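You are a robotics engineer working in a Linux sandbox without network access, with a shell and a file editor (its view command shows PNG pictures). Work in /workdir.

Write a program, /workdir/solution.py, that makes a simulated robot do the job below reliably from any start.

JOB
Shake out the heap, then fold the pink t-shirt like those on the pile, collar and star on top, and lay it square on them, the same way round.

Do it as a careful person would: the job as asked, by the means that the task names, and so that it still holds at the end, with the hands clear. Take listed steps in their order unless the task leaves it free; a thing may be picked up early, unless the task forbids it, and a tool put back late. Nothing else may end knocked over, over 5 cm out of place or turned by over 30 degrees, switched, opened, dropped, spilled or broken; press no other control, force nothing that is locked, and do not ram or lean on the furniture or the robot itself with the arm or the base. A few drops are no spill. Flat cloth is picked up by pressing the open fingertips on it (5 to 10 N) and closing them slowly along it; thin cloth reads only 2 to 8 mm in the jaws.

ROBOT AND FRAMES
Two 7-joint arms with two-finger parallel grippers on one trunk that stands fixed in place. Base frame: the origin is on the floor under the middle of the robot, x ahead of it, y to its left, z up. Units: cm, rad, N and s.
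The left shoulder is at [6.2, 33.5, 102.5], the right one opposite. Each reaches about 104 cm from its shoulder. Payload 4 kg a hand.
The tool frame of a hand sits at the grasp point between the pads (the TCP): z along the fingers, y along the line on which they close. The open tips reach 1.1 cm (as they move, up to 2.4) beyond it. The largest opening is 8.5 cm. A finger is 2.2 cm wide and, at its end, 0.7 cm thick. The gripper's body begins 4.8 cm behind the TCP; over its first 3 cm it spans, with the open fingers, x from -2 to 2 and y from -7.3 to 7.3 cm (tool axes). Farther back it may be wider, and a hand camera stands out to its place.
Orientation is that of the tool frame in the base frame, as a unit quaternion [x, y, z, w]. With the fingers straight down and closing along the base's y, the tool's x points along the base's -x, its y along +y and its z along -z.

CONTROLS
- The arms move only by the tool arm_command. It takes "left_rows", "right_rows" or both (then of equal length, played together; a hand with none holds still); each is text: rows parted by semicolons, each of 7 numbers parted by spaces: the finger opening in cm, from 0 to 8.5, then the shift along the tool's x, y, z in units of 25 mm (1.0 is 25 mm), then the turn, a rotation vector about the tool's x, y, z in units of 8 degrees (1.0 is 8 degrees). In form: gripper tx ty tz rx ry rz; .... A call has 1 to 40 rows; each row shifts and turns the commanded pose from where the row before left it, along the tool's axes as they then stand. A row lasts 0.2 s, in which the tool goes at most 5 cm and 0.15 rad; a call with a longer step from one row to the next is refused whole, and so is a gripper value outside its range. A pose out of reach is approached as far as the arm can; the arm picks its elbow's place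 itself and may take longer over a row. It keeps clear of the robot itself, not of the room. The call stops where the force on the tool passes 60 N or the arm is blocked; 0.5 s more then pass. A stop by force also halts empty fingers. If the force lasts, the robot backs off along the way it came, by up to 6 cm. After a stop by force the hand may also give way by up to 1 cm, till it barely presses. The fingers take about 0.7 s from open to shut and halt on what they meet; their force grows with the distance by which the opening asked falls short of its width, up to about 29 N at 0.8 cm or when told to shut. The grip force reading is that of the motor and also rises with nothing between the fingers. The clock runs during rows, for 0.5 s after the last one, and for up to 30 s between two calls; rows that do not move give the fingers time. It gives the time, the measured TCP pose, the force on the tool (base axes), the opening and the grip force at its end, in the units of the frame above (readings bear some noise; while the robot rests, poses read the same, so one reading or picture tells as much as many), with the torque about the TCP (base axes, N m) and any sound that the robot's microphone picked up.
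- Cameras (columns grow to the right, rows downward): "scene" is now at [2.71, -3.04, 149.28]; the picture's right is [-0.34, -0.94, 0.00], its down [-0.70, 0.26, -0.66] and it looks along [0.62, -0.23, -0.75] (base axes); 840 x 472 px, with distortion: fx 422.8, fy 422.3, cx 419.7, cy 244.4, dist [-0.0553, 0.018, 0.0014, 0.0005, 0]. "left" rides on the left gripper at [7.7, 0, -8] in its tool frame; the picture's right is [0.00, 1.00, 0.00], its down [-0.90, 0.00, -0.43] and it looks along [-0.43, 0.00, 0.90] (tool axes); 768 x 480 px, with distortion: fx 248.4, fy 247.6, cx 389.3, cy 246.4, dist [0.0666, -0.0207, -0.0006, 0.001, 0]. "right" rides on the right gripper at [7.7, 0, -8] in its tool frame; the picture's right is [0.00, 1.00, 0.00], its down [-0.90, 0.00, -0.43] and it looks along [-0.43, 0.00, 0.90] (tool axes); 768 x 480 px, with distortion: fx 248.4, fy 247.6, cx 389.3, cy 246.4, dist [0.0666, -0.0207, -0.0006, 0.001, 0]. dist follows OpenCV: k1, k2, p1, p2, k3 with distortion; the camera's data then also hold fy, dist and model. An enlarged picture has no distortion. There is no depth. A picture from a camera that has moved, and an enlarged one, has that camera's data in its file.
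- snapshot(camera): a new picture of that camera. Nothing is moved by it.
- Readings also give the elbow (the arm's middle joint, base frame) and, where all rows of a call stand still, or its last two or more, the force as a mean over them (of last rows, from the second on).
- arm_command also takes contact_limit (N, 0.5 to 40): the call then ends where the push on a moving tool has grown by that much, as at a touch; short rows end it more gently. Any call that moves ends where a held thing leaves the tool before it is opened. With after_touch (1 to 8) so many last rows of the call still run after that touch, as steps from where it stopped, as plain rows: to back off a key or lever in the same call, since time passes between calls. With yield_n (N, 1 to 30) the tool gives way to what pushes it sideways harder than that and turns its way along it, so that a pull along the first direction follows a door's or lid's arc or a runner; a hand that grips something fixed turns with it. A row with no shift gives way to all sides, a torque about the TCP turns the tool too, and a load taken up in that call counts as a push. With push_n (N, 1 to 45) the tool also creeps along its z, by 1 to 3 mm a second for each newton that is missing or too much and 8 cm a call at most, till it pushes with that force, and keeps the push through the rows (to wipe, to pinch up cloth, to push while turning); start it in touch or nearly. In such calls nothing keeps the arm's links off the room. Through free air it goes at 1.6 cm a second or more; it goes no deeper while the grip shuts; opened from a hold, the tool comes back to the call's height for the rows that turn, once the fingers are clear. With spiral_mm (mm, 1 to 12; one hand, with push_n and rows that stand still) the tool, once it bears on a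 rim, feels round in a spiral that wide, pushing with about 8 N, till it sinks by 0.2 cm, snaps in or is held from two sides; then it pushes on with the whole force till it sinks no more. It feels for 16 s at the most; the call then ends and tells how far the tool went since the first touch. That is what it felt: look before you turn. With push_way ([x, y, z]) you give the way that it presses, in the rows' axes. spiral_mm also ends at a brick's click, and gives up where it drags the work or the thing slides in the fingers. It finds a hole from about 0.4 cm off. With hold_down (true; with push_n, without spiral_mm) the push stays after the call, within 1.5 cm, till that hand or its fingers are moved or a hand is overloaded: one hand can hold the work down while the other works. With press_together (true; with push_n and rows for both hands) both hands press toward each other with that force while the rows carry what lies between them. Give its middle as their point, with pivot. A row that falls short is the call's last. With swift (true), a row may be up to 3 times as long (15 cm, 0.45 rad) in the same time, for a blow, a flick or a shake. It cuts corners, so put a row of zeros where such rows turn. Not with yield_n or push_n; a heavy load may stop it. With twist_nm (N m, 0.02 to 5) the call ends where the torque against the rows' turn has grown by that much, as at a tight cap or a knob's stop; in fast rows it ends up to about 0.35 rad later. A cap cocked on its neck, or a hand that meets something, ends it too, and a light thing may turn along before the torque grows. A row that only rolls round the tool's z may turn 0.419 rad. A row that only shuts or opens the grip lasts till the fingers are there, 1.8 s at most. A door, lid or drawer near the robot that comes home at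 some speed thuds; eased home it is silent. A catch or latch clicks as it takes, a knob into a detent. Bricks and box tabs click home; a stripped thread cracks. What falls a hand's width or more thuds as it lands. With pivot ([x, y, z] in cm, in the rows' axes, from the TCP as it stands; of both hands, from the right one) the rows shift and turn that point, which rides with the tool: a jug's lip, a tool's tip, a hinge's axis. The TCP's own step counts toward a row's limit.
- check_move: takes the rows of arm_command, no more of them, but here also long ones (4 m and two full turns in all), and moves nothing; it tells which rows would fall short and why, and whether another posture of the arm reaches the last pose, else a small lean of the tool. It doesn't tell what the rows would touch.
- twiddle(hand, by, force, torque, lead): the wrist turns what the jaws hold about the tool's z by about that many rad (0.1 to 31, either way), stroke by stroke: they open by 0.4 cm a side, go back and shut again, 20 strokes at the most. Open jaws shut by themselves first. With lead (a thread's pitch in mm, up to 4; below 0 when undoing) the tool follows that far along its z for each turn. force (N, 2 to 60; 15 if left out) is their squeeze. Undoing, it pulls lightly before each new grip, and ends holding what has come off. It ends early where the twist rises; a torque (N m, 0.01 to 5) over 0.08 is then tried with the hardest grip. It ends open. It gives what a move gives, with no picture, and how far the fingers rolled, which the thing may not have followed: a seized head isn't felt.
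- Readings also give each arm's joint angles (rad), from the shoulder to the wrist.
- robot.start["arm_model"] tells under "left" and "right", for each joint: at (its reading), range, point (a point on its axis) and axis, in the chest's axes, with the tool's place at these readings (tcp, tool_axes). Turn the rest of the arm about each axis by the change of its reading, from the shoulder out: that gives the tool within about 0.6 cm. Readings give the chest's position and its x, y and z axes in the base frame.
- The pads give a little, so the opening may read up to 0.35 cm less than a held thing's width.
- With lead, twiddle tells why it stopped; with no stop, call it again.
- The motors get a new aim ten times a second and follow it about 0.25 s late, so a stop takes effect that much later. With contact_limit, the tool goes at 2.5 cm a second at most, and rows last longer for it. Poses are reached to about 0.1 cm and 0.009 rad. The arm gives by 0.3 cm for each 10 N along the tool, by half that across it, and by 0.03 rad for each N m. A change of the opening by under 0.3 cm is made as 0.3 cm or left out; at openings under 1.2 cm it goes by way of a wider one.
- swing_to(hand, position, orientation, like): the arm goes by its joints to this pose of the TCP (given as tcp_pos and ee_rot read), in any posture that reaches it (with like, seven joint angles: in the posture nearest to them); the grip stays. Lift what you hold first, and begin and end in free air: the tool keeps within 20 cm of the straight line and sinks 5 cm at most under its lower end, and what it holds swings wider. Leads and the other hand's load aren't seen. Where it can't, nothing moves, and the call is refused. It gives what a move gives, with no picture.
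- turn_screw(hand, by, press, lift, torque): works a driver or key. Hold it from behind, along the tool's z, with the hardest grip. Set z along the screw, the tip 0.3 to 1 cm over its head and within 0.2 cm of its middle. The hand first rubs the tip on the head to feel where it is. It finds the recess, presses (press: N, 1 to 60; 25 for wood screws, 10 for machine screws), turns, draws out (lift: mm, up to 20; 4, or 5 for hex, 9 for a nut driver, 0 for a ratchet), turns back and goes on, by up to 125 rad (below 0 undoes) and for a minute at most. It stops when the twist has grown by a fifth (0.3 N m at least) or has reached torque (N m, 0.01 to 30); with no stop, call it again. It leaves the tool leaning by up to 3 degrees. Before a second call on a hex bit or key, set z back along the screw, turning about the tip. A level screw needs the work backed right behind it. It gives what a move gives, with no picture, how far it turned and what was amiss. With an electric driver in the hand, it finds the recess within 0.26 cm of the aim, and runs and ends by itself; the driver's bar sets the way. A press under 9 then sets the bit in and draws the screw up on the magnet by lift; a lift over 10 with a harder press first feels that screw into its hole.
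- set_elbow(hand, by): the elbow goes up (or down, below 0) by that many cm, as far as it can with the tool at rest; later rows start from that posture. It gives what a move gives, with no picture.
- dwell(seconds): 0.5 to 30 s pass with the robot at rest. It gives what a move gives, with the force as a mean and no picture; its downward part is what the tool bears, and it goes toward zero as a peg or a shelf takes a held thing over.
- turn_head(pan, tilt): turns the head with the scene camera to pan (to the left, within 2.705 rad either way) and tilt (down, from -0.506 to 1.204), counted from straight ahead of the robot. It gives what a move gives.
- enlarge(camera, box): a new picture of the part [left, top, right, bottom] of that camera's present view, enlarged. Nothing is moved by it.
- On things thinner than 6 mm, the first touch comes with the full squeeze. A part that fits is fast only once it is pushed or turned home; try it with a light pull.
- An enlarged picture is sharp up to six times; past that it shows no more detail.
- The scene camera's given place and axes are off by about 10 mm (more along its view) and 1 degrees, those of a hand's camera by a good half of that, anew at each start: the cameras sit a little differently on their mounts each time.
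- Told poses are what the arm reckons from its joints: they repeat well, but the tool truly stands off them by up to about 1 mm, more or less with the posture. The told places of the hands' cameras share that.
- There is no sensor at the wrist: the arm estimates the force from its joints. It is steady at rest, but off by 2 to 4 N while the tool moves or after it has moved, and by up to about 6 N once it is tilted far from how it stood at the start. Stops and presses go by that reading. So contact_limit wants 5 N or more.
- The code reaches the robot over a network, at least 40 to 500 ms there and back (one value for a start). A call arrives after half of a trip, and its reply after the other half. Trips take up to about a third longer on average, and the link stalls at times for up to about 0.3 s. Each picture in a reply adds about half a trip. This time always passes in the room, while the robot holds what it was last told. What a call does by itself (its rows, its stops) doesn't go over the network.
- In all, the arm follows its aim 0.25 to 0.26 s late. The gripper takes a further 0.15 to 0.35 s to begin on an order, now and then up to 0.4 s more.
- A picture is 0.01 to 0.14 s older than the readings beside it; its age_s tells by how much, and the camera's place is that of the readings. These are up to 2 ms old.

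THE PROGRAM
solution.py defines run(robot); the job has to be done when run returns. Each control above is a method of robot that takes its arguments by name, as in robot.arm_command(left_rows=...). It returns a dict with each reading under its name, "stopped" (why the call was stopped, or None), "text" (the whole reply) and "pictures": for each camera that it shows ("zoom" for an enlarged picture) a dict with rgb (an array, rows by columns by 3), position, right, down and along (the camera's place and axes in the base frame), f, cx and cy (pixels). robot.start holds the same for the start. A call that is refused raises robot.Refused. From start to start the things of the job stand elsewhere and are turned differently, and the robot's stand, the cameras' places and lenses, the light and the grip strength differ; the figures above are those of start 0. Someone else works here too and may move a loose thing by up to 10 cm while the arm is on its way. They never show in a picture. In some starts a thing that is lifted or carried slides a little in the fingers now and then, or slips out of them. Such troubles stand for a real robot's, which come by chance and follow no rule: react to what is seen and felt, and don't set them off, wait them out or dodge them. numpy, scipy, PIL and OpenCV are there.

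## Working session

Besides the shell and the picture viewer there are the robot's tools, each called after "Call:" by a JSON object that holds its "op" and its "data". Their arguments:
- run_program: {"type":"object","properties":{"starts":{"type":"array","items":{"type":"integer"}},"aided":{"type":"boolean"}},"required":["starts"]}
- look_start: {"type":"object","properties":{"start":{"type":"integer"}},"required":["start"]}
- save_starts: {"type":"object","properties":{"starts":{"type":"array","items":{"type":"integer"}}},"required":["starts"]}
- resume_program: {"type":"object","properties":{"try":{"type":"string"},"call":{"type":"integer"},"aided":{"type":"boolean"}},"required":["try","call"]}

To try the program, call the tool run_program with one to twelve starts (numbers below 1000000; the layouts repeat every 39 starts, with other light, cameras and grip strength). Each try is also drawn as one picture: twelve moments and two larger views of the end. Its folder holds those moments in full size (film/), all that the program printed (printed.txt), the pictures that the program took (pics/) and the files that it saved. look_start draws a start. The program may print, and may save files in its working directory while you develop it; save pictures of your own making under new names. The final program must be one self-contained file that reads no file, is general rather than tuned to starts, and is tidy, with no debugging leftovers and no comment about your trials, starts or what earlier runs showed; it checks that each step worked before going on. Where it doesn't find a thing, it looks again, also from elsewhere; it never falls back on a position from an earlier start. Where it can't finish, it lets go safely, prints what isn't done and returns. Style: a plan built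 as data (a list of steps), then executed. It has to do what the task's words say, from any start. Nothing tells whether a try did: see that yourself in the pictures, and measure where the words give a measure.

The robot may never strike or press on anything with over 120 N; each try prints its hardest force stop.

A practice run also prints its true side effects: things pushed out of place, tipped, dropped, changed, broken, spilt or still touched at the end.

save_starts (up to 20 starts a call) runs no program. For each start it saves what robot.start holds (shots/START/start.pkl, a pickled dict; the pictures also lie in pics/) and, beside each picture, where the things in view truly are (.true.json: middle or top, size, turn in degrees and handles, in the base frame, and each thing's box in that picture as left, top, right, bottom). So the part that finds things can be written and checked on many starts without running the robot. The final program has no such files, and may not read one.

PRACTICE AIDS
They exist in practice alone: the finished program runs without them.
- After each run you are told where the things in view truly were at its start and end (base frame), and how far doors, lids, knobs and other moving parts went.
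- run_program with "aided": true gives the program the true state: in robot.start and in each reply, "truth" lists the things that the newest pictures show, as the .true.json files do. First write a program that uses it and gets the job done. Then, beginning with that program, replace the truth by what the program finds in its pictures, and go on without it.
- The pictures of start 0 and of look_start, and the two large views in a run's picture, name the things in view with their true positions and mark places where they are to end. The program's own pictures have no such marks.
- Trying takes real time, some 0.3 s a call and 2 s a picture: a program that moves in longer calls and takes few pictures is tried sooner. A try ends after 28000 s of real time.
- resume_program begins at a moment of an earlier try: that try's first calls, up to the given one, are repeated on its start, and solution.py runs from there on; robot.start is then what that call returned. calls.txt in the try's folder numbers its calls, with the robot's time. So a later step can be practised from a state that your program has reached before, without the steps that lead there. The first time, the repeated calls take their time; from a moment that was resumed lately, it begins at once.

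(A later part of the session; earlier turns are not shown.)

```bash
cd /workdir; ls; ls runs; ls runs/007_start14 runs/007_start14/pics runs/007_start14/film; wc -l src/*.py solution.py
```

```text
dev
pics
runs
shots
solution.py
src
src_006
start0
view
003_start0
004_start0
004_start5
004_start9
005_start0
005_start1
005_start10
005_start11
005_start2
005_start3
005_start4
005_start5
005_start6
005_start7
005_start8
005_start9
006_start12
006_start13
006_start14
006_start15
006_start16
006_start17
006_start18
006_start19
006_start20
006_start21
006_start22
006_start23
007_start14
runs/007_start14:
calls.txt
film
film.png
log.txt
pics
printed.txt
solution.py

runs/007_start14/film:
00_0s.png
01_22s.png
02_36s.png
03_55s.png
04_83s.png
05_99s.png
06_120s.png
07_128s.png
08_156s.png
09_175s.png
10_194s.png
11_215s.png

runs/007_start14/pics:
073_scene.json
073_scene.png
075_left.json
075_left.png
076_right.json
076_right.png
080_left.json
080_left.png
081_right.json
081_right.png
083_left.json
083_left.png
084_right.json
084_right.png
086_left.json
086_left.png
087_right.json
087_right.png
090_left.json
090_left.png
091_right.json
091_right.png
093_left.json
093_left.png
094_scene.json
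094_scene.png
096_left.json
096_left.png
097_right.json
097_right.png
098_zoom.json
098_zoom.png
101_left.json
101_left.png
102_scene.json
102_scene.png
103_zoom.json
103_zoom.png
105_right.json
105_right.png
106_zoom.json
106_zoom.png
108_right.json
108_right.png
111_right.json
111_right.png
112_zoom.json
112_zoom.png
114_left.json
114_left.png
115_zoom.json
115_zoom.png
118_left.json
118_left.png
120_left.json
120_left.png
121_zoom.json
121_zoom.png
123_left.json
123_left.png
124_scene.json
124_scene.png
125_zoom.json
125_zoom.png
127_left.json
127_left.png
128_right.json
128_right.png
129_zoom.json
129_zoom.png
132_zoom.json
132_zoom.png
135_zoom.json
135_zoom.png
137_zoom.json
137_zoom.png
138_left.json
138_left.png
139_right.json
139_right.png
142_left.json
142_left.png
143_scene.json
143_scene.png
144_zoom.json
144_zoom.png
146_left.json
146_left.png
148_left.json
148_left.png
149_right.json
149_right.png
150_zoom.json
150_zoom.png
   264 src/a_base.py
   262 src/b_see.py
     6 src/build.py
   558 src/c_job.py
  1084 solution.py
  2174 total
```

```bash
cd /workdir; cat src/a_base.py
```

```text
"""Shake out the pink t-shirt, fold it like those on the pile and lay it on them.

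Lengths are in cm and angles in degrees, in the robot's base frame.
"""
import itertools
import os, time  #D
from collections import namedtuple

import cv2
import numpy as np
from scipy import ndimage, optimize
from scipy.spatial.transform import Rotation

HANDS = ("left", "right")
SIDE = {"left": 1, "right": -1}
OTHER = {"left": "right", "right": "left"}
UP = np.array([0.0, 0.0, 1.0])

# The fixed furniture: the table's top and front edge, the back of its free part,
# and the boxes (low corner, high corner) that the hands keep out of.
TABLE, FRONT, BACK = 77.0, 50.0, 93.5
EXTRACTOR = ((73.0, -58.0, TABLE), (95.0, -29.5, TABLE + 7.5))
MIRROR = ((83.0, 21.0, TABLE), (105.0, 70.0, TABLE + 55))
SUNDRIES = ((BACK, -70.0, TABLE), (110.0, 70.0, TABLE + 5))

_log = open("log.txt", "w") if "runs" in os.getcwd() else None  #D
def log(*a): print(*[np.round(v, 2).tolist() if isinstance(v, (np.ndarray, float, np.floating)) else v for v in a], file=_log, flush=True)  #D
START = int(os.getcwd().split("start")[-1]) if _log else int(os.environ.get("START", 0))  #D


class Trouble(Exception):
    """A step has not had the result that it should have."""


# ---------------------------------------------------------------- geometry

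def unit(vector):
    return np.asarray(vector, float) / max(np.linalg.norm(vector), 1e-9)


def way(angle):
    return np.array([np.cos(np.radians(angle)), np.sin(np.radians(angle))])


def bearing(vector):
    return float(np.degrees(np.arctan2(vector[1], vector[0])))


def wrap(angle):
    return (angle + 180) % 360 - 180


def distance(a, b):
    return np.linalg.norm(np.subtract(a, b), axis=-1)


class Frame(namedtuple("Frame", "origin angle")):
    """Axes on the table: along the angle, and to the left of it."""

    @property
    def along(self):
        return way(self.angle)

    @property
    def across(self):
        return way(self.angle + 90)

    def place(self, points):
        return self.origin + np.asarray(points) @ np.array([self.along, self.across])

    def measure(self, points):
        return (np.asarray(points) - self.origin) @ np.array([self.along, self.across]).T


# ---------------------------------------------------------------- poses of the hands

Pose = namedtuple("Pose", "pos rot gap")
Leg = namedtuple("Leg", "poses pace")  # hand -> Pose, and the most cm in one row
FAST, BRISK, GENTLE = 12.0, 6.0, 3.0
UPPER_ARM, FOREARM, WRIST_TO_TCP, WRIST_REACH = 42.1, 31.4, 31.0, 70.5


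def shoulder(hand):
    return np.array([6.2, 33.5 * SIDE[hand], 102.5])


def aimed(fingers, camera_side):
    """The tool's orientation from the way its fingers point and the side its camera is on."""
    z = unit(fingers)
    x = unit(camera_side - (camera_side @ z) * z)
    return Rotation.from_matrix(np.column_stack([x, np.cross(z, x), z]))


def slanted(heading, lean, tilt=0.0):
    """Fingers that lean from straight down towards the heading, and tilt to the left of it."""
    return np.r_[np.tan(np.radians(lean)) * way(heading) + np.tan(np.radians(tilt)) * way(heading + 90), -1]


def facing(heading, lean, tilt=0.0):
    return aimed(slanted(heading, lean, tilt), np.r_[way(heading), 0])


def tips_at(xy, z, rot, gap=0.0):
    """The pose with the middle of the finger tips over xy and their lowest corner at z."""
    length = np.sqrt(5.7 ** 2 - (gap / 2 - 0.55) ** 2) - 3.3
    x_axis, y_axis, z_axis = rot.as_matrix().T
    drop = 1.1 * abs(x_axis[2]) + (gap / 2 + 0.7) * abs(y_axis[2])
    return Pose(np.r_[xy, z + drop] - length * z_axis, rot, gap)


def raised(pose, height):
    return pose._replace(pos=pose.pos + height * UP)


def wrist(pose):
    return pose.pos - pose.rot.apply([0, 0, WRIST_TO_TCP])


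def elbow(hand, pose):
    line = wrist(pose) - shoulder(hand)
    span = min(np.linalg.norm(line), UPPER_ARM + FOREARM)
    along = (UPPER_ARM ** 2 - FOREARM ** 2 + span ** 2) / (2 * span)
    lift = np.sqrt(max(UPPER_ARM ** 2 - along ** 2, 0))
    line = unit(line)
    return shoulder(hand) + along * line + lift * unit(UP - line[2] * line)


def in_reach(hand, pose):
    return distance(wrist(pose), shoulder(hand)) < WRIST_REACH


def reaching(hand, xy, z, fingers, camera_side, gap=0.0):
    """Like tips_at, but the fingers swing away from the shoulder as far as reach demands."""
    outward = unit(np.r_[xy, z] - shoulder(hand))
    for share in np.arange(0, 4, 0.04):
        pose = tips_at(xy, z, aimed(unit(fingers) + share * outward, camera_side), gap)
        if in_reach(hand, pose):
            break
    return pose


def carrying(hand, xy, z, heading, lean, tilt=0.0):
    return reaching(hand, xy, z, slanted(heading, lean, tilt), np.r_[way(heading), 0])


# Balls (x, y, z, radius) in the tool's frame that cover the gripper, its camera and the wrist.
HAND_BALLS = np.array([(0, -2, -1, 1.6), (0, 2, -1, 1.6), (0, -4, -6, 2.4), (0, 4, -6, 2.4), (7.7, -3, -9.5, 2.3),
                       (7.7, 3, -9.5, 2.3), *((0, 0, -back, 4.7) for back in (11, 16, 21, 26, 31))])


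def balls(hand, pose):
    centres = np.vstack([pose.pos + pose.rot.apply(HAND_BALLS[:, :3]), np.linspace(wrist(pose), elbow(hand, pose), 7)])
    return centres, np.r_[HAND_BALLS[:, 3], np.full(7, 5.2)]


def gap_between(first, second):
    return (distance(first[0][:, None], second[0]) - first[1][:, None] - second[1]).min()


def gap_to_boxes(body, boxes):
    centres, radii = body
    return min((distance(centres, np.clip(centres, low, high)) - radii).min() for low, high in boxes)


def between(start, end, share):
    turn = (start.rot.inv() * end.rot).as_rotvec()
    return Pose(start.pos + share * (end.pos - start.pos), start.rot * Rotation.from_rotvec(share * turn), end.gap)


def clearance(start, legs):
    """The least distance between the two arms on their way through the legs."""
    least = np.inf
    for leg in legs:
        end = {**start, **leg.poses}
        for share in np.linspace(0.125, 1, 8):
            least = min(least, gap_between(*(balls(h, between(start[h], end[h], share)) for h in HANDS)))
        start = end
    return least


class Arms:
    """Plays legs of motion, and keeps track of the poses that the robot was told."""

    def __init__(self, robot):
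        self.robot = robot
        self.reading = robot.start
        self.told = {hand: self.measured(hand, min(robot.start[hand + "_finger_gap"], 8.5)) for hand in HANDS}
        self.count = 0  #D

    def call(self, control, **arguments):
        began = time.time()  #D
        reply = getattr(self.robot, control)(**arguments)
        if "left_tcp_pos" in reply:
            self.reading = reply
        self.count += 1  #D
        for q in (reply.get("truth") or []) if reply.get("pictures") else []:  #D
            if q["name"] == "pink t-shirt": log("  T", self.count, arguments.get("camera"), q["own_corners"], q["neck"], q["lies_open"], q["top_z"], {k: v for k, v in q.items() if k not in ("name", "own_corners", "neck", "lies_open", "top_z", "box", "centre")})  #D
        if control not in ("snapshot", "enlarge"): log(f"#{self.count} t={reply.get('time_s')} n={next((len(v.split(';')) for k, v in arguments.items() if 'rows' in k), 0)} real={time.time() - began:.0f} {(reply.get('stopped') or '')[:70]}", *(f"{h[0]}:{reply.get(h + '_tcp_pos')} g{reply.get(h + '_finger_gap')} F{reply.get(h + '_contact_force')} q{reply.get(h + '_joint angles')[5:]}" for h in HANDS if h + "_rows" in arguments))  #D
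        else: log("  P", self.count, control, arguments.get("camera"))  #D
        return reply

    def measured(self, hand, gap):
        return Pose(np.array(self.reading[hand + "_tcp_pos"], float), Rotation.from_quat(self.reading[hand + "_ee_rot"]), gap)

    def holding(self):
        return [hand for hand in HANDS if self.told[hand].gap == 0 and self.reading[hand + "_finger_gap"] > 0.1]

    def rows(self, leg, hands):
        goals = {hand: leg.poses.get(hand, self.told[hand]) for hand in hands}
        turns = {hand: (self.told[hand].rot.inv() * goals[hand].rot).as_rotvec() for hand in hands}
        length = max(max(distance(goals[hand].pos, self.told[hand].pos), np.linalg.norm(turns[hand]) / 0.033) for hand in hands)
        count = max(1, int(np.ceil(length / leg.pace)))
        for index in range(count):
            row = {}
            for hand in hands:
                start, turn = self.told[hand], turns[hand] / count
                shift = (start.rot * Rotation.from_rotvec(turn * index)).inv().apply(goals[hand].pos - start.pos) / count
                row[hand] = np.r_[goals[hand].gap, shift / 2.5, np.degrees(turn) / 8]
            yield row
        self.told.update(goals)

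    def play(self, legs, **options):
        """Runs the legs; False if the robot stopped on the way."""
        hands = [hand for hand in HANDS if any(hand in leg.poses for leg in legs)]
        rows = [row for leg in legs for row in self.rows(leg, hands)]
        for first in range(0, len(rows), 40):
            part = rows[first:first + 40]
            texts = {hand + "_rows": ";".join(" ".join(f"{value:.4f}" for value in row[hand]) for row in part) for hand in hands}
            swift = any(np.linalg.norm(row[hand][1:4]) > 1.99 or np.linalg.norm(row[hand][4:]) > 1.07 for row in part for hand in hands)
            reply = self.call("arm_command", **texts, **options, **({"swift": True} if swift else {}))
            if reply["stopped"]:
                break
        missed = max(distance(self.measured(hand, 0).pos, self.told[hand].pos) for hand in hands)
        if missed > 0.7: log("   MISSED", missed, {h: np.round(self.told[h].pos, 1).tolist() for h in hands}, "" if reply["stopped"] else reply["text"][:400])  #D
        twist = max((self.measured(h, 0).rot.inv() * self.told[h].rot).magnitude() for h in hands)  #D
        if twist > 0.05: log("   TWIST", twist)  #D
        if reply["stopped"] or missed > 2.5:
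            for hand in hands:
                shut = self.reading[hand + "_finger_gap"] < 2
                self.told[hand] = self.measured(hand, 0.0 if shut else min(self.reading[hand + "_finger_gap"], 8.5))
            return False
        return True

    def move(self, legs):
        if not self.play(legs):
            raise Trouble("an arm stopped on its way, or the cloth slipped")

    def swing(self, hand, pose, like):
        """Takes the hand to the pose by the arm's joints, into a posture like the given one."""
        self.call("swing_to", hand=hand, position=pose.pos.tolist(), orientation=pose.rot.as_quat().tolist(), like=like)
        log("SWING", hand, self.reading[hand + "_joint angles"], self.reading[hand + "_tcp_pos"])  #D
        self.told[hand] = self.measured(hand, self.told[hand].gap)

    def route(self, start, goals):
        """Legs to the goals: both arms at once, or one after the other where they would meet."""
        orders = [[Leg(goals, FAST)]]
        if len(goals) == 2:
            orders += [[Leg({hand: goals[hand]}, FAST) for hand in order] for order in (HANDS, HANDS[::-1])]
        return max(orders, key=lambda legs: min(clearance(start, legs), 4.0))

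    def look(self, camera):
        return self.call("snapshot", camera=camera)["pictures"][camera]
```

```bash
cd /workdir; cat src/b_see.py
```

```text
# ---------------------------------------------------------------- pictures

CELL = 0.25
GRID = np.stack(np.meshgrid(np.arange(40, 100, CELL), np.arange(-60, 60, CELL), indexing="ij"), -1)


def axes(picture):
    return np.array([picture["right"], picture["down"], picture["along"]], float).T


def remounted(picture, error):
    """The picture with its camera shifted by error[:3] and turned by error[3:] hundredths of a radian."""
    right, down, along = (axes(picture) @ Rotation.from_rotvec(error[3:] / 100).as_matrix()).T
    return dict(picture, position=picture["position"] + axes(picture) @ error[:3], right=right, down=down, along=along)


def pixels(picture, points):
    local = (points - np.asarray(picture["position"])) @ axes(picture)
    depth = np.maximum(local[..., 2], 1e-3)
    x, y = local[..., 0] / depth, local[..., 1] / depth
    r2 = np.minimum(x * x + y * y, 4)
    k1, k2, p1, p2 = picture["dist"][:4]
    radial = 1 + k1 * r2 + k2 * r2 * r2
    column = picture["cx"] + picture["f"] * (x * radial + 2 * p1 * x * y + p2 * (r2 + 2 * x * x))
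    row = picture["cy"] + picture["fy"] * (y * radial + p1 * (r2 + 2 * y * y) + 2 * p2 * x * y)
    return np.where((r2 > 3.6)[..., None], -1e4, np.stack([column, row], -1)).astype(np.float32)


def sample(picture, points):
    """The colours that the picture shows at a grid of points in space; black where it doesn't see them."""
    return cv2.remap(picture["rgb"], pixels(picture, points), None, cv2.INTER_LINEAR)


def from_above(picture, z):
    return sample(picture, np.dstack([GRID, np.full(GRID.shape[:2], z)]))


def colours(rgb):
    """Masks of the shirts' pink and of the stars' cream."""
    hue, saturation, value = cv2.split(cv2.cvtColor(cv2.GaussianBlur(rgb, (0, 0), 1).astype(np.float32) / 255, cv2.COLOR_RGB2HSV))
    hue = wrap(hue)
    return ((hue > -55) & (hue < 6) & (saturation > 0.22) & (value > 0.12),
            (hue > 22) & (hue < 80) & (saturation > 0.08) & (saturation < 0.5) & (value > 0.3))


def morphed(mask, operation, radius):
    size = 2 * round(radius / CELL) + 1
    return cv2.morphologyEx(mask.astype(np.uint8), operation, cv2.getStructuringElement(cv2.MORPH_ELLIPSE, (size, size))) > 0


def blobs(mask, least):
    """The mask's connected parts of at least that area, the largest first."""
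    labels, _ = ndimage.label(mask)
    areas = np.bincount(labels.ravel())[1:] * CELL ** 2
    return [labels == index + 1 for index in np.argsort(-areas) if areas[index] >= least]


def area(mask):
    return mask.sum() * CELL ** 2


def mount_error(pictures):
    """How a hand's camera sits off its told place, from the points that its pictures have in common."""
    found = []
    for picture in pictures:
        grey = cv2.resize(cv2.cvtColor(from_above(picture, TABLE), cv2.COLOR_RGB2GRAY), None, fx=2, fy=2, interpolation=cv2.INTER_CUBIC)
        keys, looks = cv2.SIFT_create(1500, contrastThreshold=0.015).detectAndCompute(grey, cv2.erode(np.uint8(grey > 0), np.ones((9, 9))))
        spots = GRID[0, 0] + (np.array([key.pt[::-1] for key in keys]).reshape(-1, 2) - 0.5) / 2 * CELL
        found.append(((np.c_[spots, np.full(len(spots), TABLE)] - picture["position"]) @ axes(picture), looks))
    matches = []
    for i, j in itertools.combinations(range(len(pictures)), 2):
        if min(len(found[i][0]), len(found[j][0])) > 1:
            pairs = cv2.BFMatcher().knnMatch(found[i][1], found[j][1], k=2)
            pairs = [best for best, second in pairs if best.distance < 0.78 * second.distance]
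            matches.append((i, j, found[i][0][[pair.queryIdx for pair in pairs]], found[j][0][[pair.trainIdx for pair in pairs]]))

    def misses(error):
        """By how much the two rays of each match miss each other."""
        cameras = [remounted(picture, error) for picture in pictures]
        normals = [(np.cross(a @ axes(cameras[i]).T, b @ axes(cameras[j]).T), cameras[j]["position"] - cameras[i]["position"])
                   for i, j, a, b in matches]
        return np.concatenate([[]] + [normal @ base / (np.linalg.norm(normal, axis=1) + 1e-6) for normal, base in normals])

    def residuals(error, scale):
        miss = misses(error)[near] / scale
        return np.r_[np.sign(miss) * np.sqrt(np.log1p(miss ** 2)), error[:3] / 0.5, error[3:]]

    error = np.zeros(6)
    near = abs(misses(error)) < 3
    for scale in (1.0, 0.4, 0.15):
        error = optimize.least_squares(residuals, error, args=(scale,)).x
    log("mount", error, near.sum(), (abs(misses(error)) < 0.25).sum())  #D
    if (abs(misses(error)) < 0.25).sum() < 40:
        raise Trouble("the camera's pictures have too little in common")
    return error


def trace(corners, spacing):
    corners = np.array(corners, float)
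    sides = [np.linspace(a, b, max(1, round(distance(a, b) / spacing)), endpoint=False) for a, b in zip(corners, corners[1:])]
    return np.concatenate(sides + [corners[-1:]])


def patch(downs, acrosses):
    return np.array(list(itertools.product(downs, acrosses)), float)


# Parts of a flat t-shirt, as (down from the collar, across): a stretch of its outline, points that
# lie within it, and the misfit up to which an outline counts as showing that part.
Pattern = namedtuple("Pattern", "line body limit")
LENGTH, HALF_WIDTH = 44.5, 15.3
NECKLINE = [(4.6, -13.6), (0.3, -5.2), (1.4, -2), (1.4, 2), (0.3, 5.2), (4.6, 13.6)]
HEM = Pattern(trace([(30, -HALF_WIDTH), (LENGTH, -HALF_WIDTH), (LENGTH, HALF_WIDTH), (30, HALF_WIDTH)], 1.5),
              patch((27, 32, 37, 42), (-12, -6, 0, 6, 12)), 0.55)
SLEEVE = Pattern(trace([(5.5, -15), *NECKLINE[1:], (11.5, 24.7), (19.8, 19), (18.6, 15.5), (26, 15.5)], 1.2),
                 np.vstack([patch((7, 11), (-10, -5, 0, 5, 10)), patch((15, 19), (0, 6, 12))]), 0.5)
NECK = Pattern(trace(NECKLINE, 0.7), patch((8, 12), (-6, 0, 6)), 0.4)
TOPS = (SLEEVE, Pattern(SLEEVE.line * (1, -1), SLEEVE.body * (1, -1), SLEEVE.limit),
        Pattern(trace([(7.5, -18), *NECKLINE, (7.5, 18)], 1.0), patch((8, 12), (-12, -6, 0, 6, 12)), 0.36))


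class Outline:
    """A piece of cloth as seen from above."""

    def __init__(self, pink):
        self.mask = ndimage.binary_fill_holes(pink)
        self.star = area(self.mask & ~pink) > 6
        self.points = GRID[self.mask]
        self.depths = CELL * np.where(self.mask, ndimage.distance_transform_edt(self.mask) - 0.5,
                                      0.5 - ndimage.distance_transform_edt(~self.mask))
        contour = max(cv2.findContours(self.mask.astype(np.uint8), cv2.RETR_EXTERNAL, cv2.CHAIN_APPROX_NONE)[0], key=len)
        self.rim = GRID[contour[:, 0, 1], contour[:, 0, 0]]

    def depth(self, points):
        """How far the points lie within the outline."""
        cells = np.moveaxis((np.asarray(points) - GRID[0, 0]) / CELL, -1, 0)
        return ndimage.map_coordinates(self.depths, cells, order=1, mode="nearest")

    def edge(self, point, direction):
        """How far it is from the point to the outline, going in that direction."""
        steps = np.arange(0, 60, 0.1)
        return steps[np.argmax(self.depth(point + steps[:, None] * direction) < 0)]

    def misfits(self, pattern, trials):
        """The pattern's misfit, as a share of its limit, in each trial frame (x, y, angle in thirds)."""
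        x, y, turn = np.atleast_2d(trials).T[..., None]
        cos, sin = np.cos(np.radians(3 * turn)), np.sin(np.radians(3 * turn))
        line, body = (self.depth(np.stack([x + cos * a - sin * b, y + sin * a + cos * b], -1)) for a, b in (pattern.line.T, pattern.body.T))
        return (np.minimum(abs(line), 3).mean(1) + np.clip(1 - body, 0, 3).mean(1)) / pattern.limit

    def fit(self, pattern, frame):
        """The least misfit of the pattern near that frame, and the frame that has it."""
        start = np.r_[frame.origin, frame.angle / 3]
        best = optimize.minimize(lambda trial: self.misfits(pattern, trial)[0], start, method="Nelder-Mead",
                                 options=dict(initial_simplex=start + np.eye(4, 3), xatol=0.05, fatol=0.004))
        return best.fun, Frame(best.x[:2], wrap(3 * best.x[2]))

    def match(self, pattern):
        """Like fit, but tries the pattern all round the outline."""
        angles = np.arange(0, 360, 6.0)
        anchors = np.array([Frame(0, angle).place(pattern.line[len(pattern.line) // 2]) for angle in angles])
        trials = np.concatenate([np.c_[point - anchors, angles / 3] for point in self.rim[::5]])
        starts = []
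        for trial in trials[np.argsort(self.misfits(pattern, trials))[:40]]:
            if all(distance(trial, start) > 5 for start in starts):
                starts.append(trial)
        return min((self.fit(pattern, Frame(start[:2], 3 * start[2])) for start in starts[:3]), key=lambda fit: fit[0])

    def box(self):
        """The rectangle that its sides follow: a frame in the middle that runs away from the robot, length and width."""
        slope_x, slope_y = np.gradient(ndimage.gaussian_filter(self.mask.astype(float), 1 / CELL))
        slopes = slope_x + 1j * slope_y
        frame = Frame(self.points.mean(0), np.degrees(np.angle((slopes ** 4).sum())) / 4)
        half = np.percentile(abs(frame.measure(self.points)), 95, axis=0)
        shares = np.linspace(-0.7, 0.7, 9)
        far, near = (np.median([self.edge(frame.place((0, share * half[1])), sign * frame.along) for share in shares]) for sign in (1, -1))
        left, right = (np.median([self.edge(frame.place((share * half[0], 0)), sign * frame.across) for share in shares]) for sign in (1, -1))
        return Frame(frame.place(((far - near) / 2, (left - right) / 2)), frame.angle), far + near, left + right

    def near(self, point, depth=1.3):
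        """The place nearest to the point where the fingers can press the cloth on the table."""
        places = self.points[(self.depths[self.mask] >= depth) & (self.points[:, 0] > FRONT + 2)]
        if not len(places):
            raise Trouble("no part of the shirt lies on the table")
        return places[np.argmin(distance(places, point))]

    def tips(self):
        """The outline's corners, the sharpest first, each as a place to pinch it and the way into the cloth."""
        cover = np.array([(distance(self.points, point) < 4.5).sum() for point in self.rim[::2]]) * CELL ** 2 / (np.pi * 4.5 ** 2)
        corners = []
        for index in np.argsort(cover):
            point = self.rim[::2][index]
            if (cover[index] < 0.38 or len(corners) < 2) and all(distance(point, other) > 6 for other in corners):
                corners.append(point)
        inwards = [unit(self.points[distance(self.points, point) < 5].mean(0) - point) for point in corners]
        return [(self.near(point + 2.2 * inward, 0.8), inward) for point, inward in zip(corners, inwards)]


# The frame has its origin in the middle of the top shirt and runs towards the collar.
Pile = namedtuple("Pile", "frame length width top")


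def starred_blob(picture, z):
    """The largest pink thing on the table with a star on it, and that star, as masks."""
    pink, _ = colours(from_above(picture, z))
    for blob in blobs(pink & (GRID[..., 0] < MIRROR[0][0]), 250):
        whole = ndimage.binary_fill_holes(blob)
        stars = blobs(whole & ~blob, 15)
        if stars and area(whole) > 0.85 * np.prod(cv2.minAreaRect(np.float32(GRID[whole]))[1]):
            return whole, stars[0]
    raise Trouble("the pile is not in view")


def pile_top(first, second):
    """The height at which two pictures agree on the place of the pile's star."""
    heights = TABLE + 2, TABLE + 6
    low, high = (np.subtract(*(GRID[starred_blob(picture, z)[1]].mean(0) for picture in (first, second))) for z in heights)
    return heights[0] + (heights[1] - heights[0]) * (low @ (low - high)) / ((low - high) @ (low - high))


def find_pile(picture, top):
    """The pile, from a picture taken from above it."""
    whole, star = starred_blob(picture, top - 1)
    frame, length, width = Outline(whole).box()
    log("pile", frame.origin, frame.angle, length, width, top, "star", frame.measure(GRID[star].mean(0)), area(star))  #D
    return Pile(frame, length, width, top)


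def pile_shadow(pile, picture):
    """What the pile covers of the table in a picture, as a mask."""
    corners = pile.frame.place(patch((-1, 1), (-1, 1)) * (pile.length / 2 + 1, pile.width / 2 + 1))
    eye = np.asarray(picture["position"])
    cast = eye[:2] + (corners - eye[:2]) * (eye[2] - TABLE) / (eye[2] - pile.top)
    cells = np.int32(np.rint((np.vstack([corners, cast]) - GRID[0, 0]) / CELL))[:, ::-1]
    return cv2.fillConvexPoly(np.zeros(GRID.shape[:2], np.uint8), cv2.convexHull(np.ascontiguousarray(cells)), 1) > 0


def find_shirt(picture, pile, height=0.5):
    """The outline of the loose shirt, or None."""
    pink, _ = colours(from_above(picture, TABLE + height))
    x, y = GRID[..., 0], GRID[..., 1]
    pink &= ~pile_shadow(pile, picture) & (x < BACK + 2)
    pink &= ~((x > EXTRACTOR[0][0]) & (y < EXTRACTOR[1][1])) & ~((x > MIRROR[0][0]) & (y > MIRROR[0][1]))
    found = blobs(morphed(pink, cv2.MORPH_OPEN, 0.3), 100)
    return Outline(found[0]) if found else None


def hanging(picture, tips):
    """How far the cloth hangs below the finger tips (a list of points), and whether its star shows."""
    x, y, z = np.mean(tips, axis=0)
    half = np.ptp(np.array(tips)[:, 1]) / 2 + (3 if len(tips) == 2 else 12)
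    ys, zs = np.meshgrid(np.arange(y - half, y + half, CELL), np.arange(z + 3, TABLE - 5, -CELL))
    pink, cream = colours(sample(picture, np.dstack([np.full_like(ys, x), ys, zs])))
    found = blobs(morphed(pink, cv2.MORPH_OPEN, 0.75), 60)
    if not found:
        return 0.0, False
    flanked = np.maximum.accumulate(found[0], axis=1) & np.maximum.accumulate(found[0][:, ::-1], axis=1)[:, ::-1]
    top = np.argmax(found[0][:, abs(ys[0] - y) < 8].mean(axis=1) > 0.5)
    star = flanked & cream & (abs(ys - y) < 8) & (zs < zs[top, 0]) & (zs > zs[found[0]].min() + 4)
    return z - zs[found[0]].min(), bool(blobs(morphed(star, cv2.MORPH_OPEN, 0.75), 8))
```

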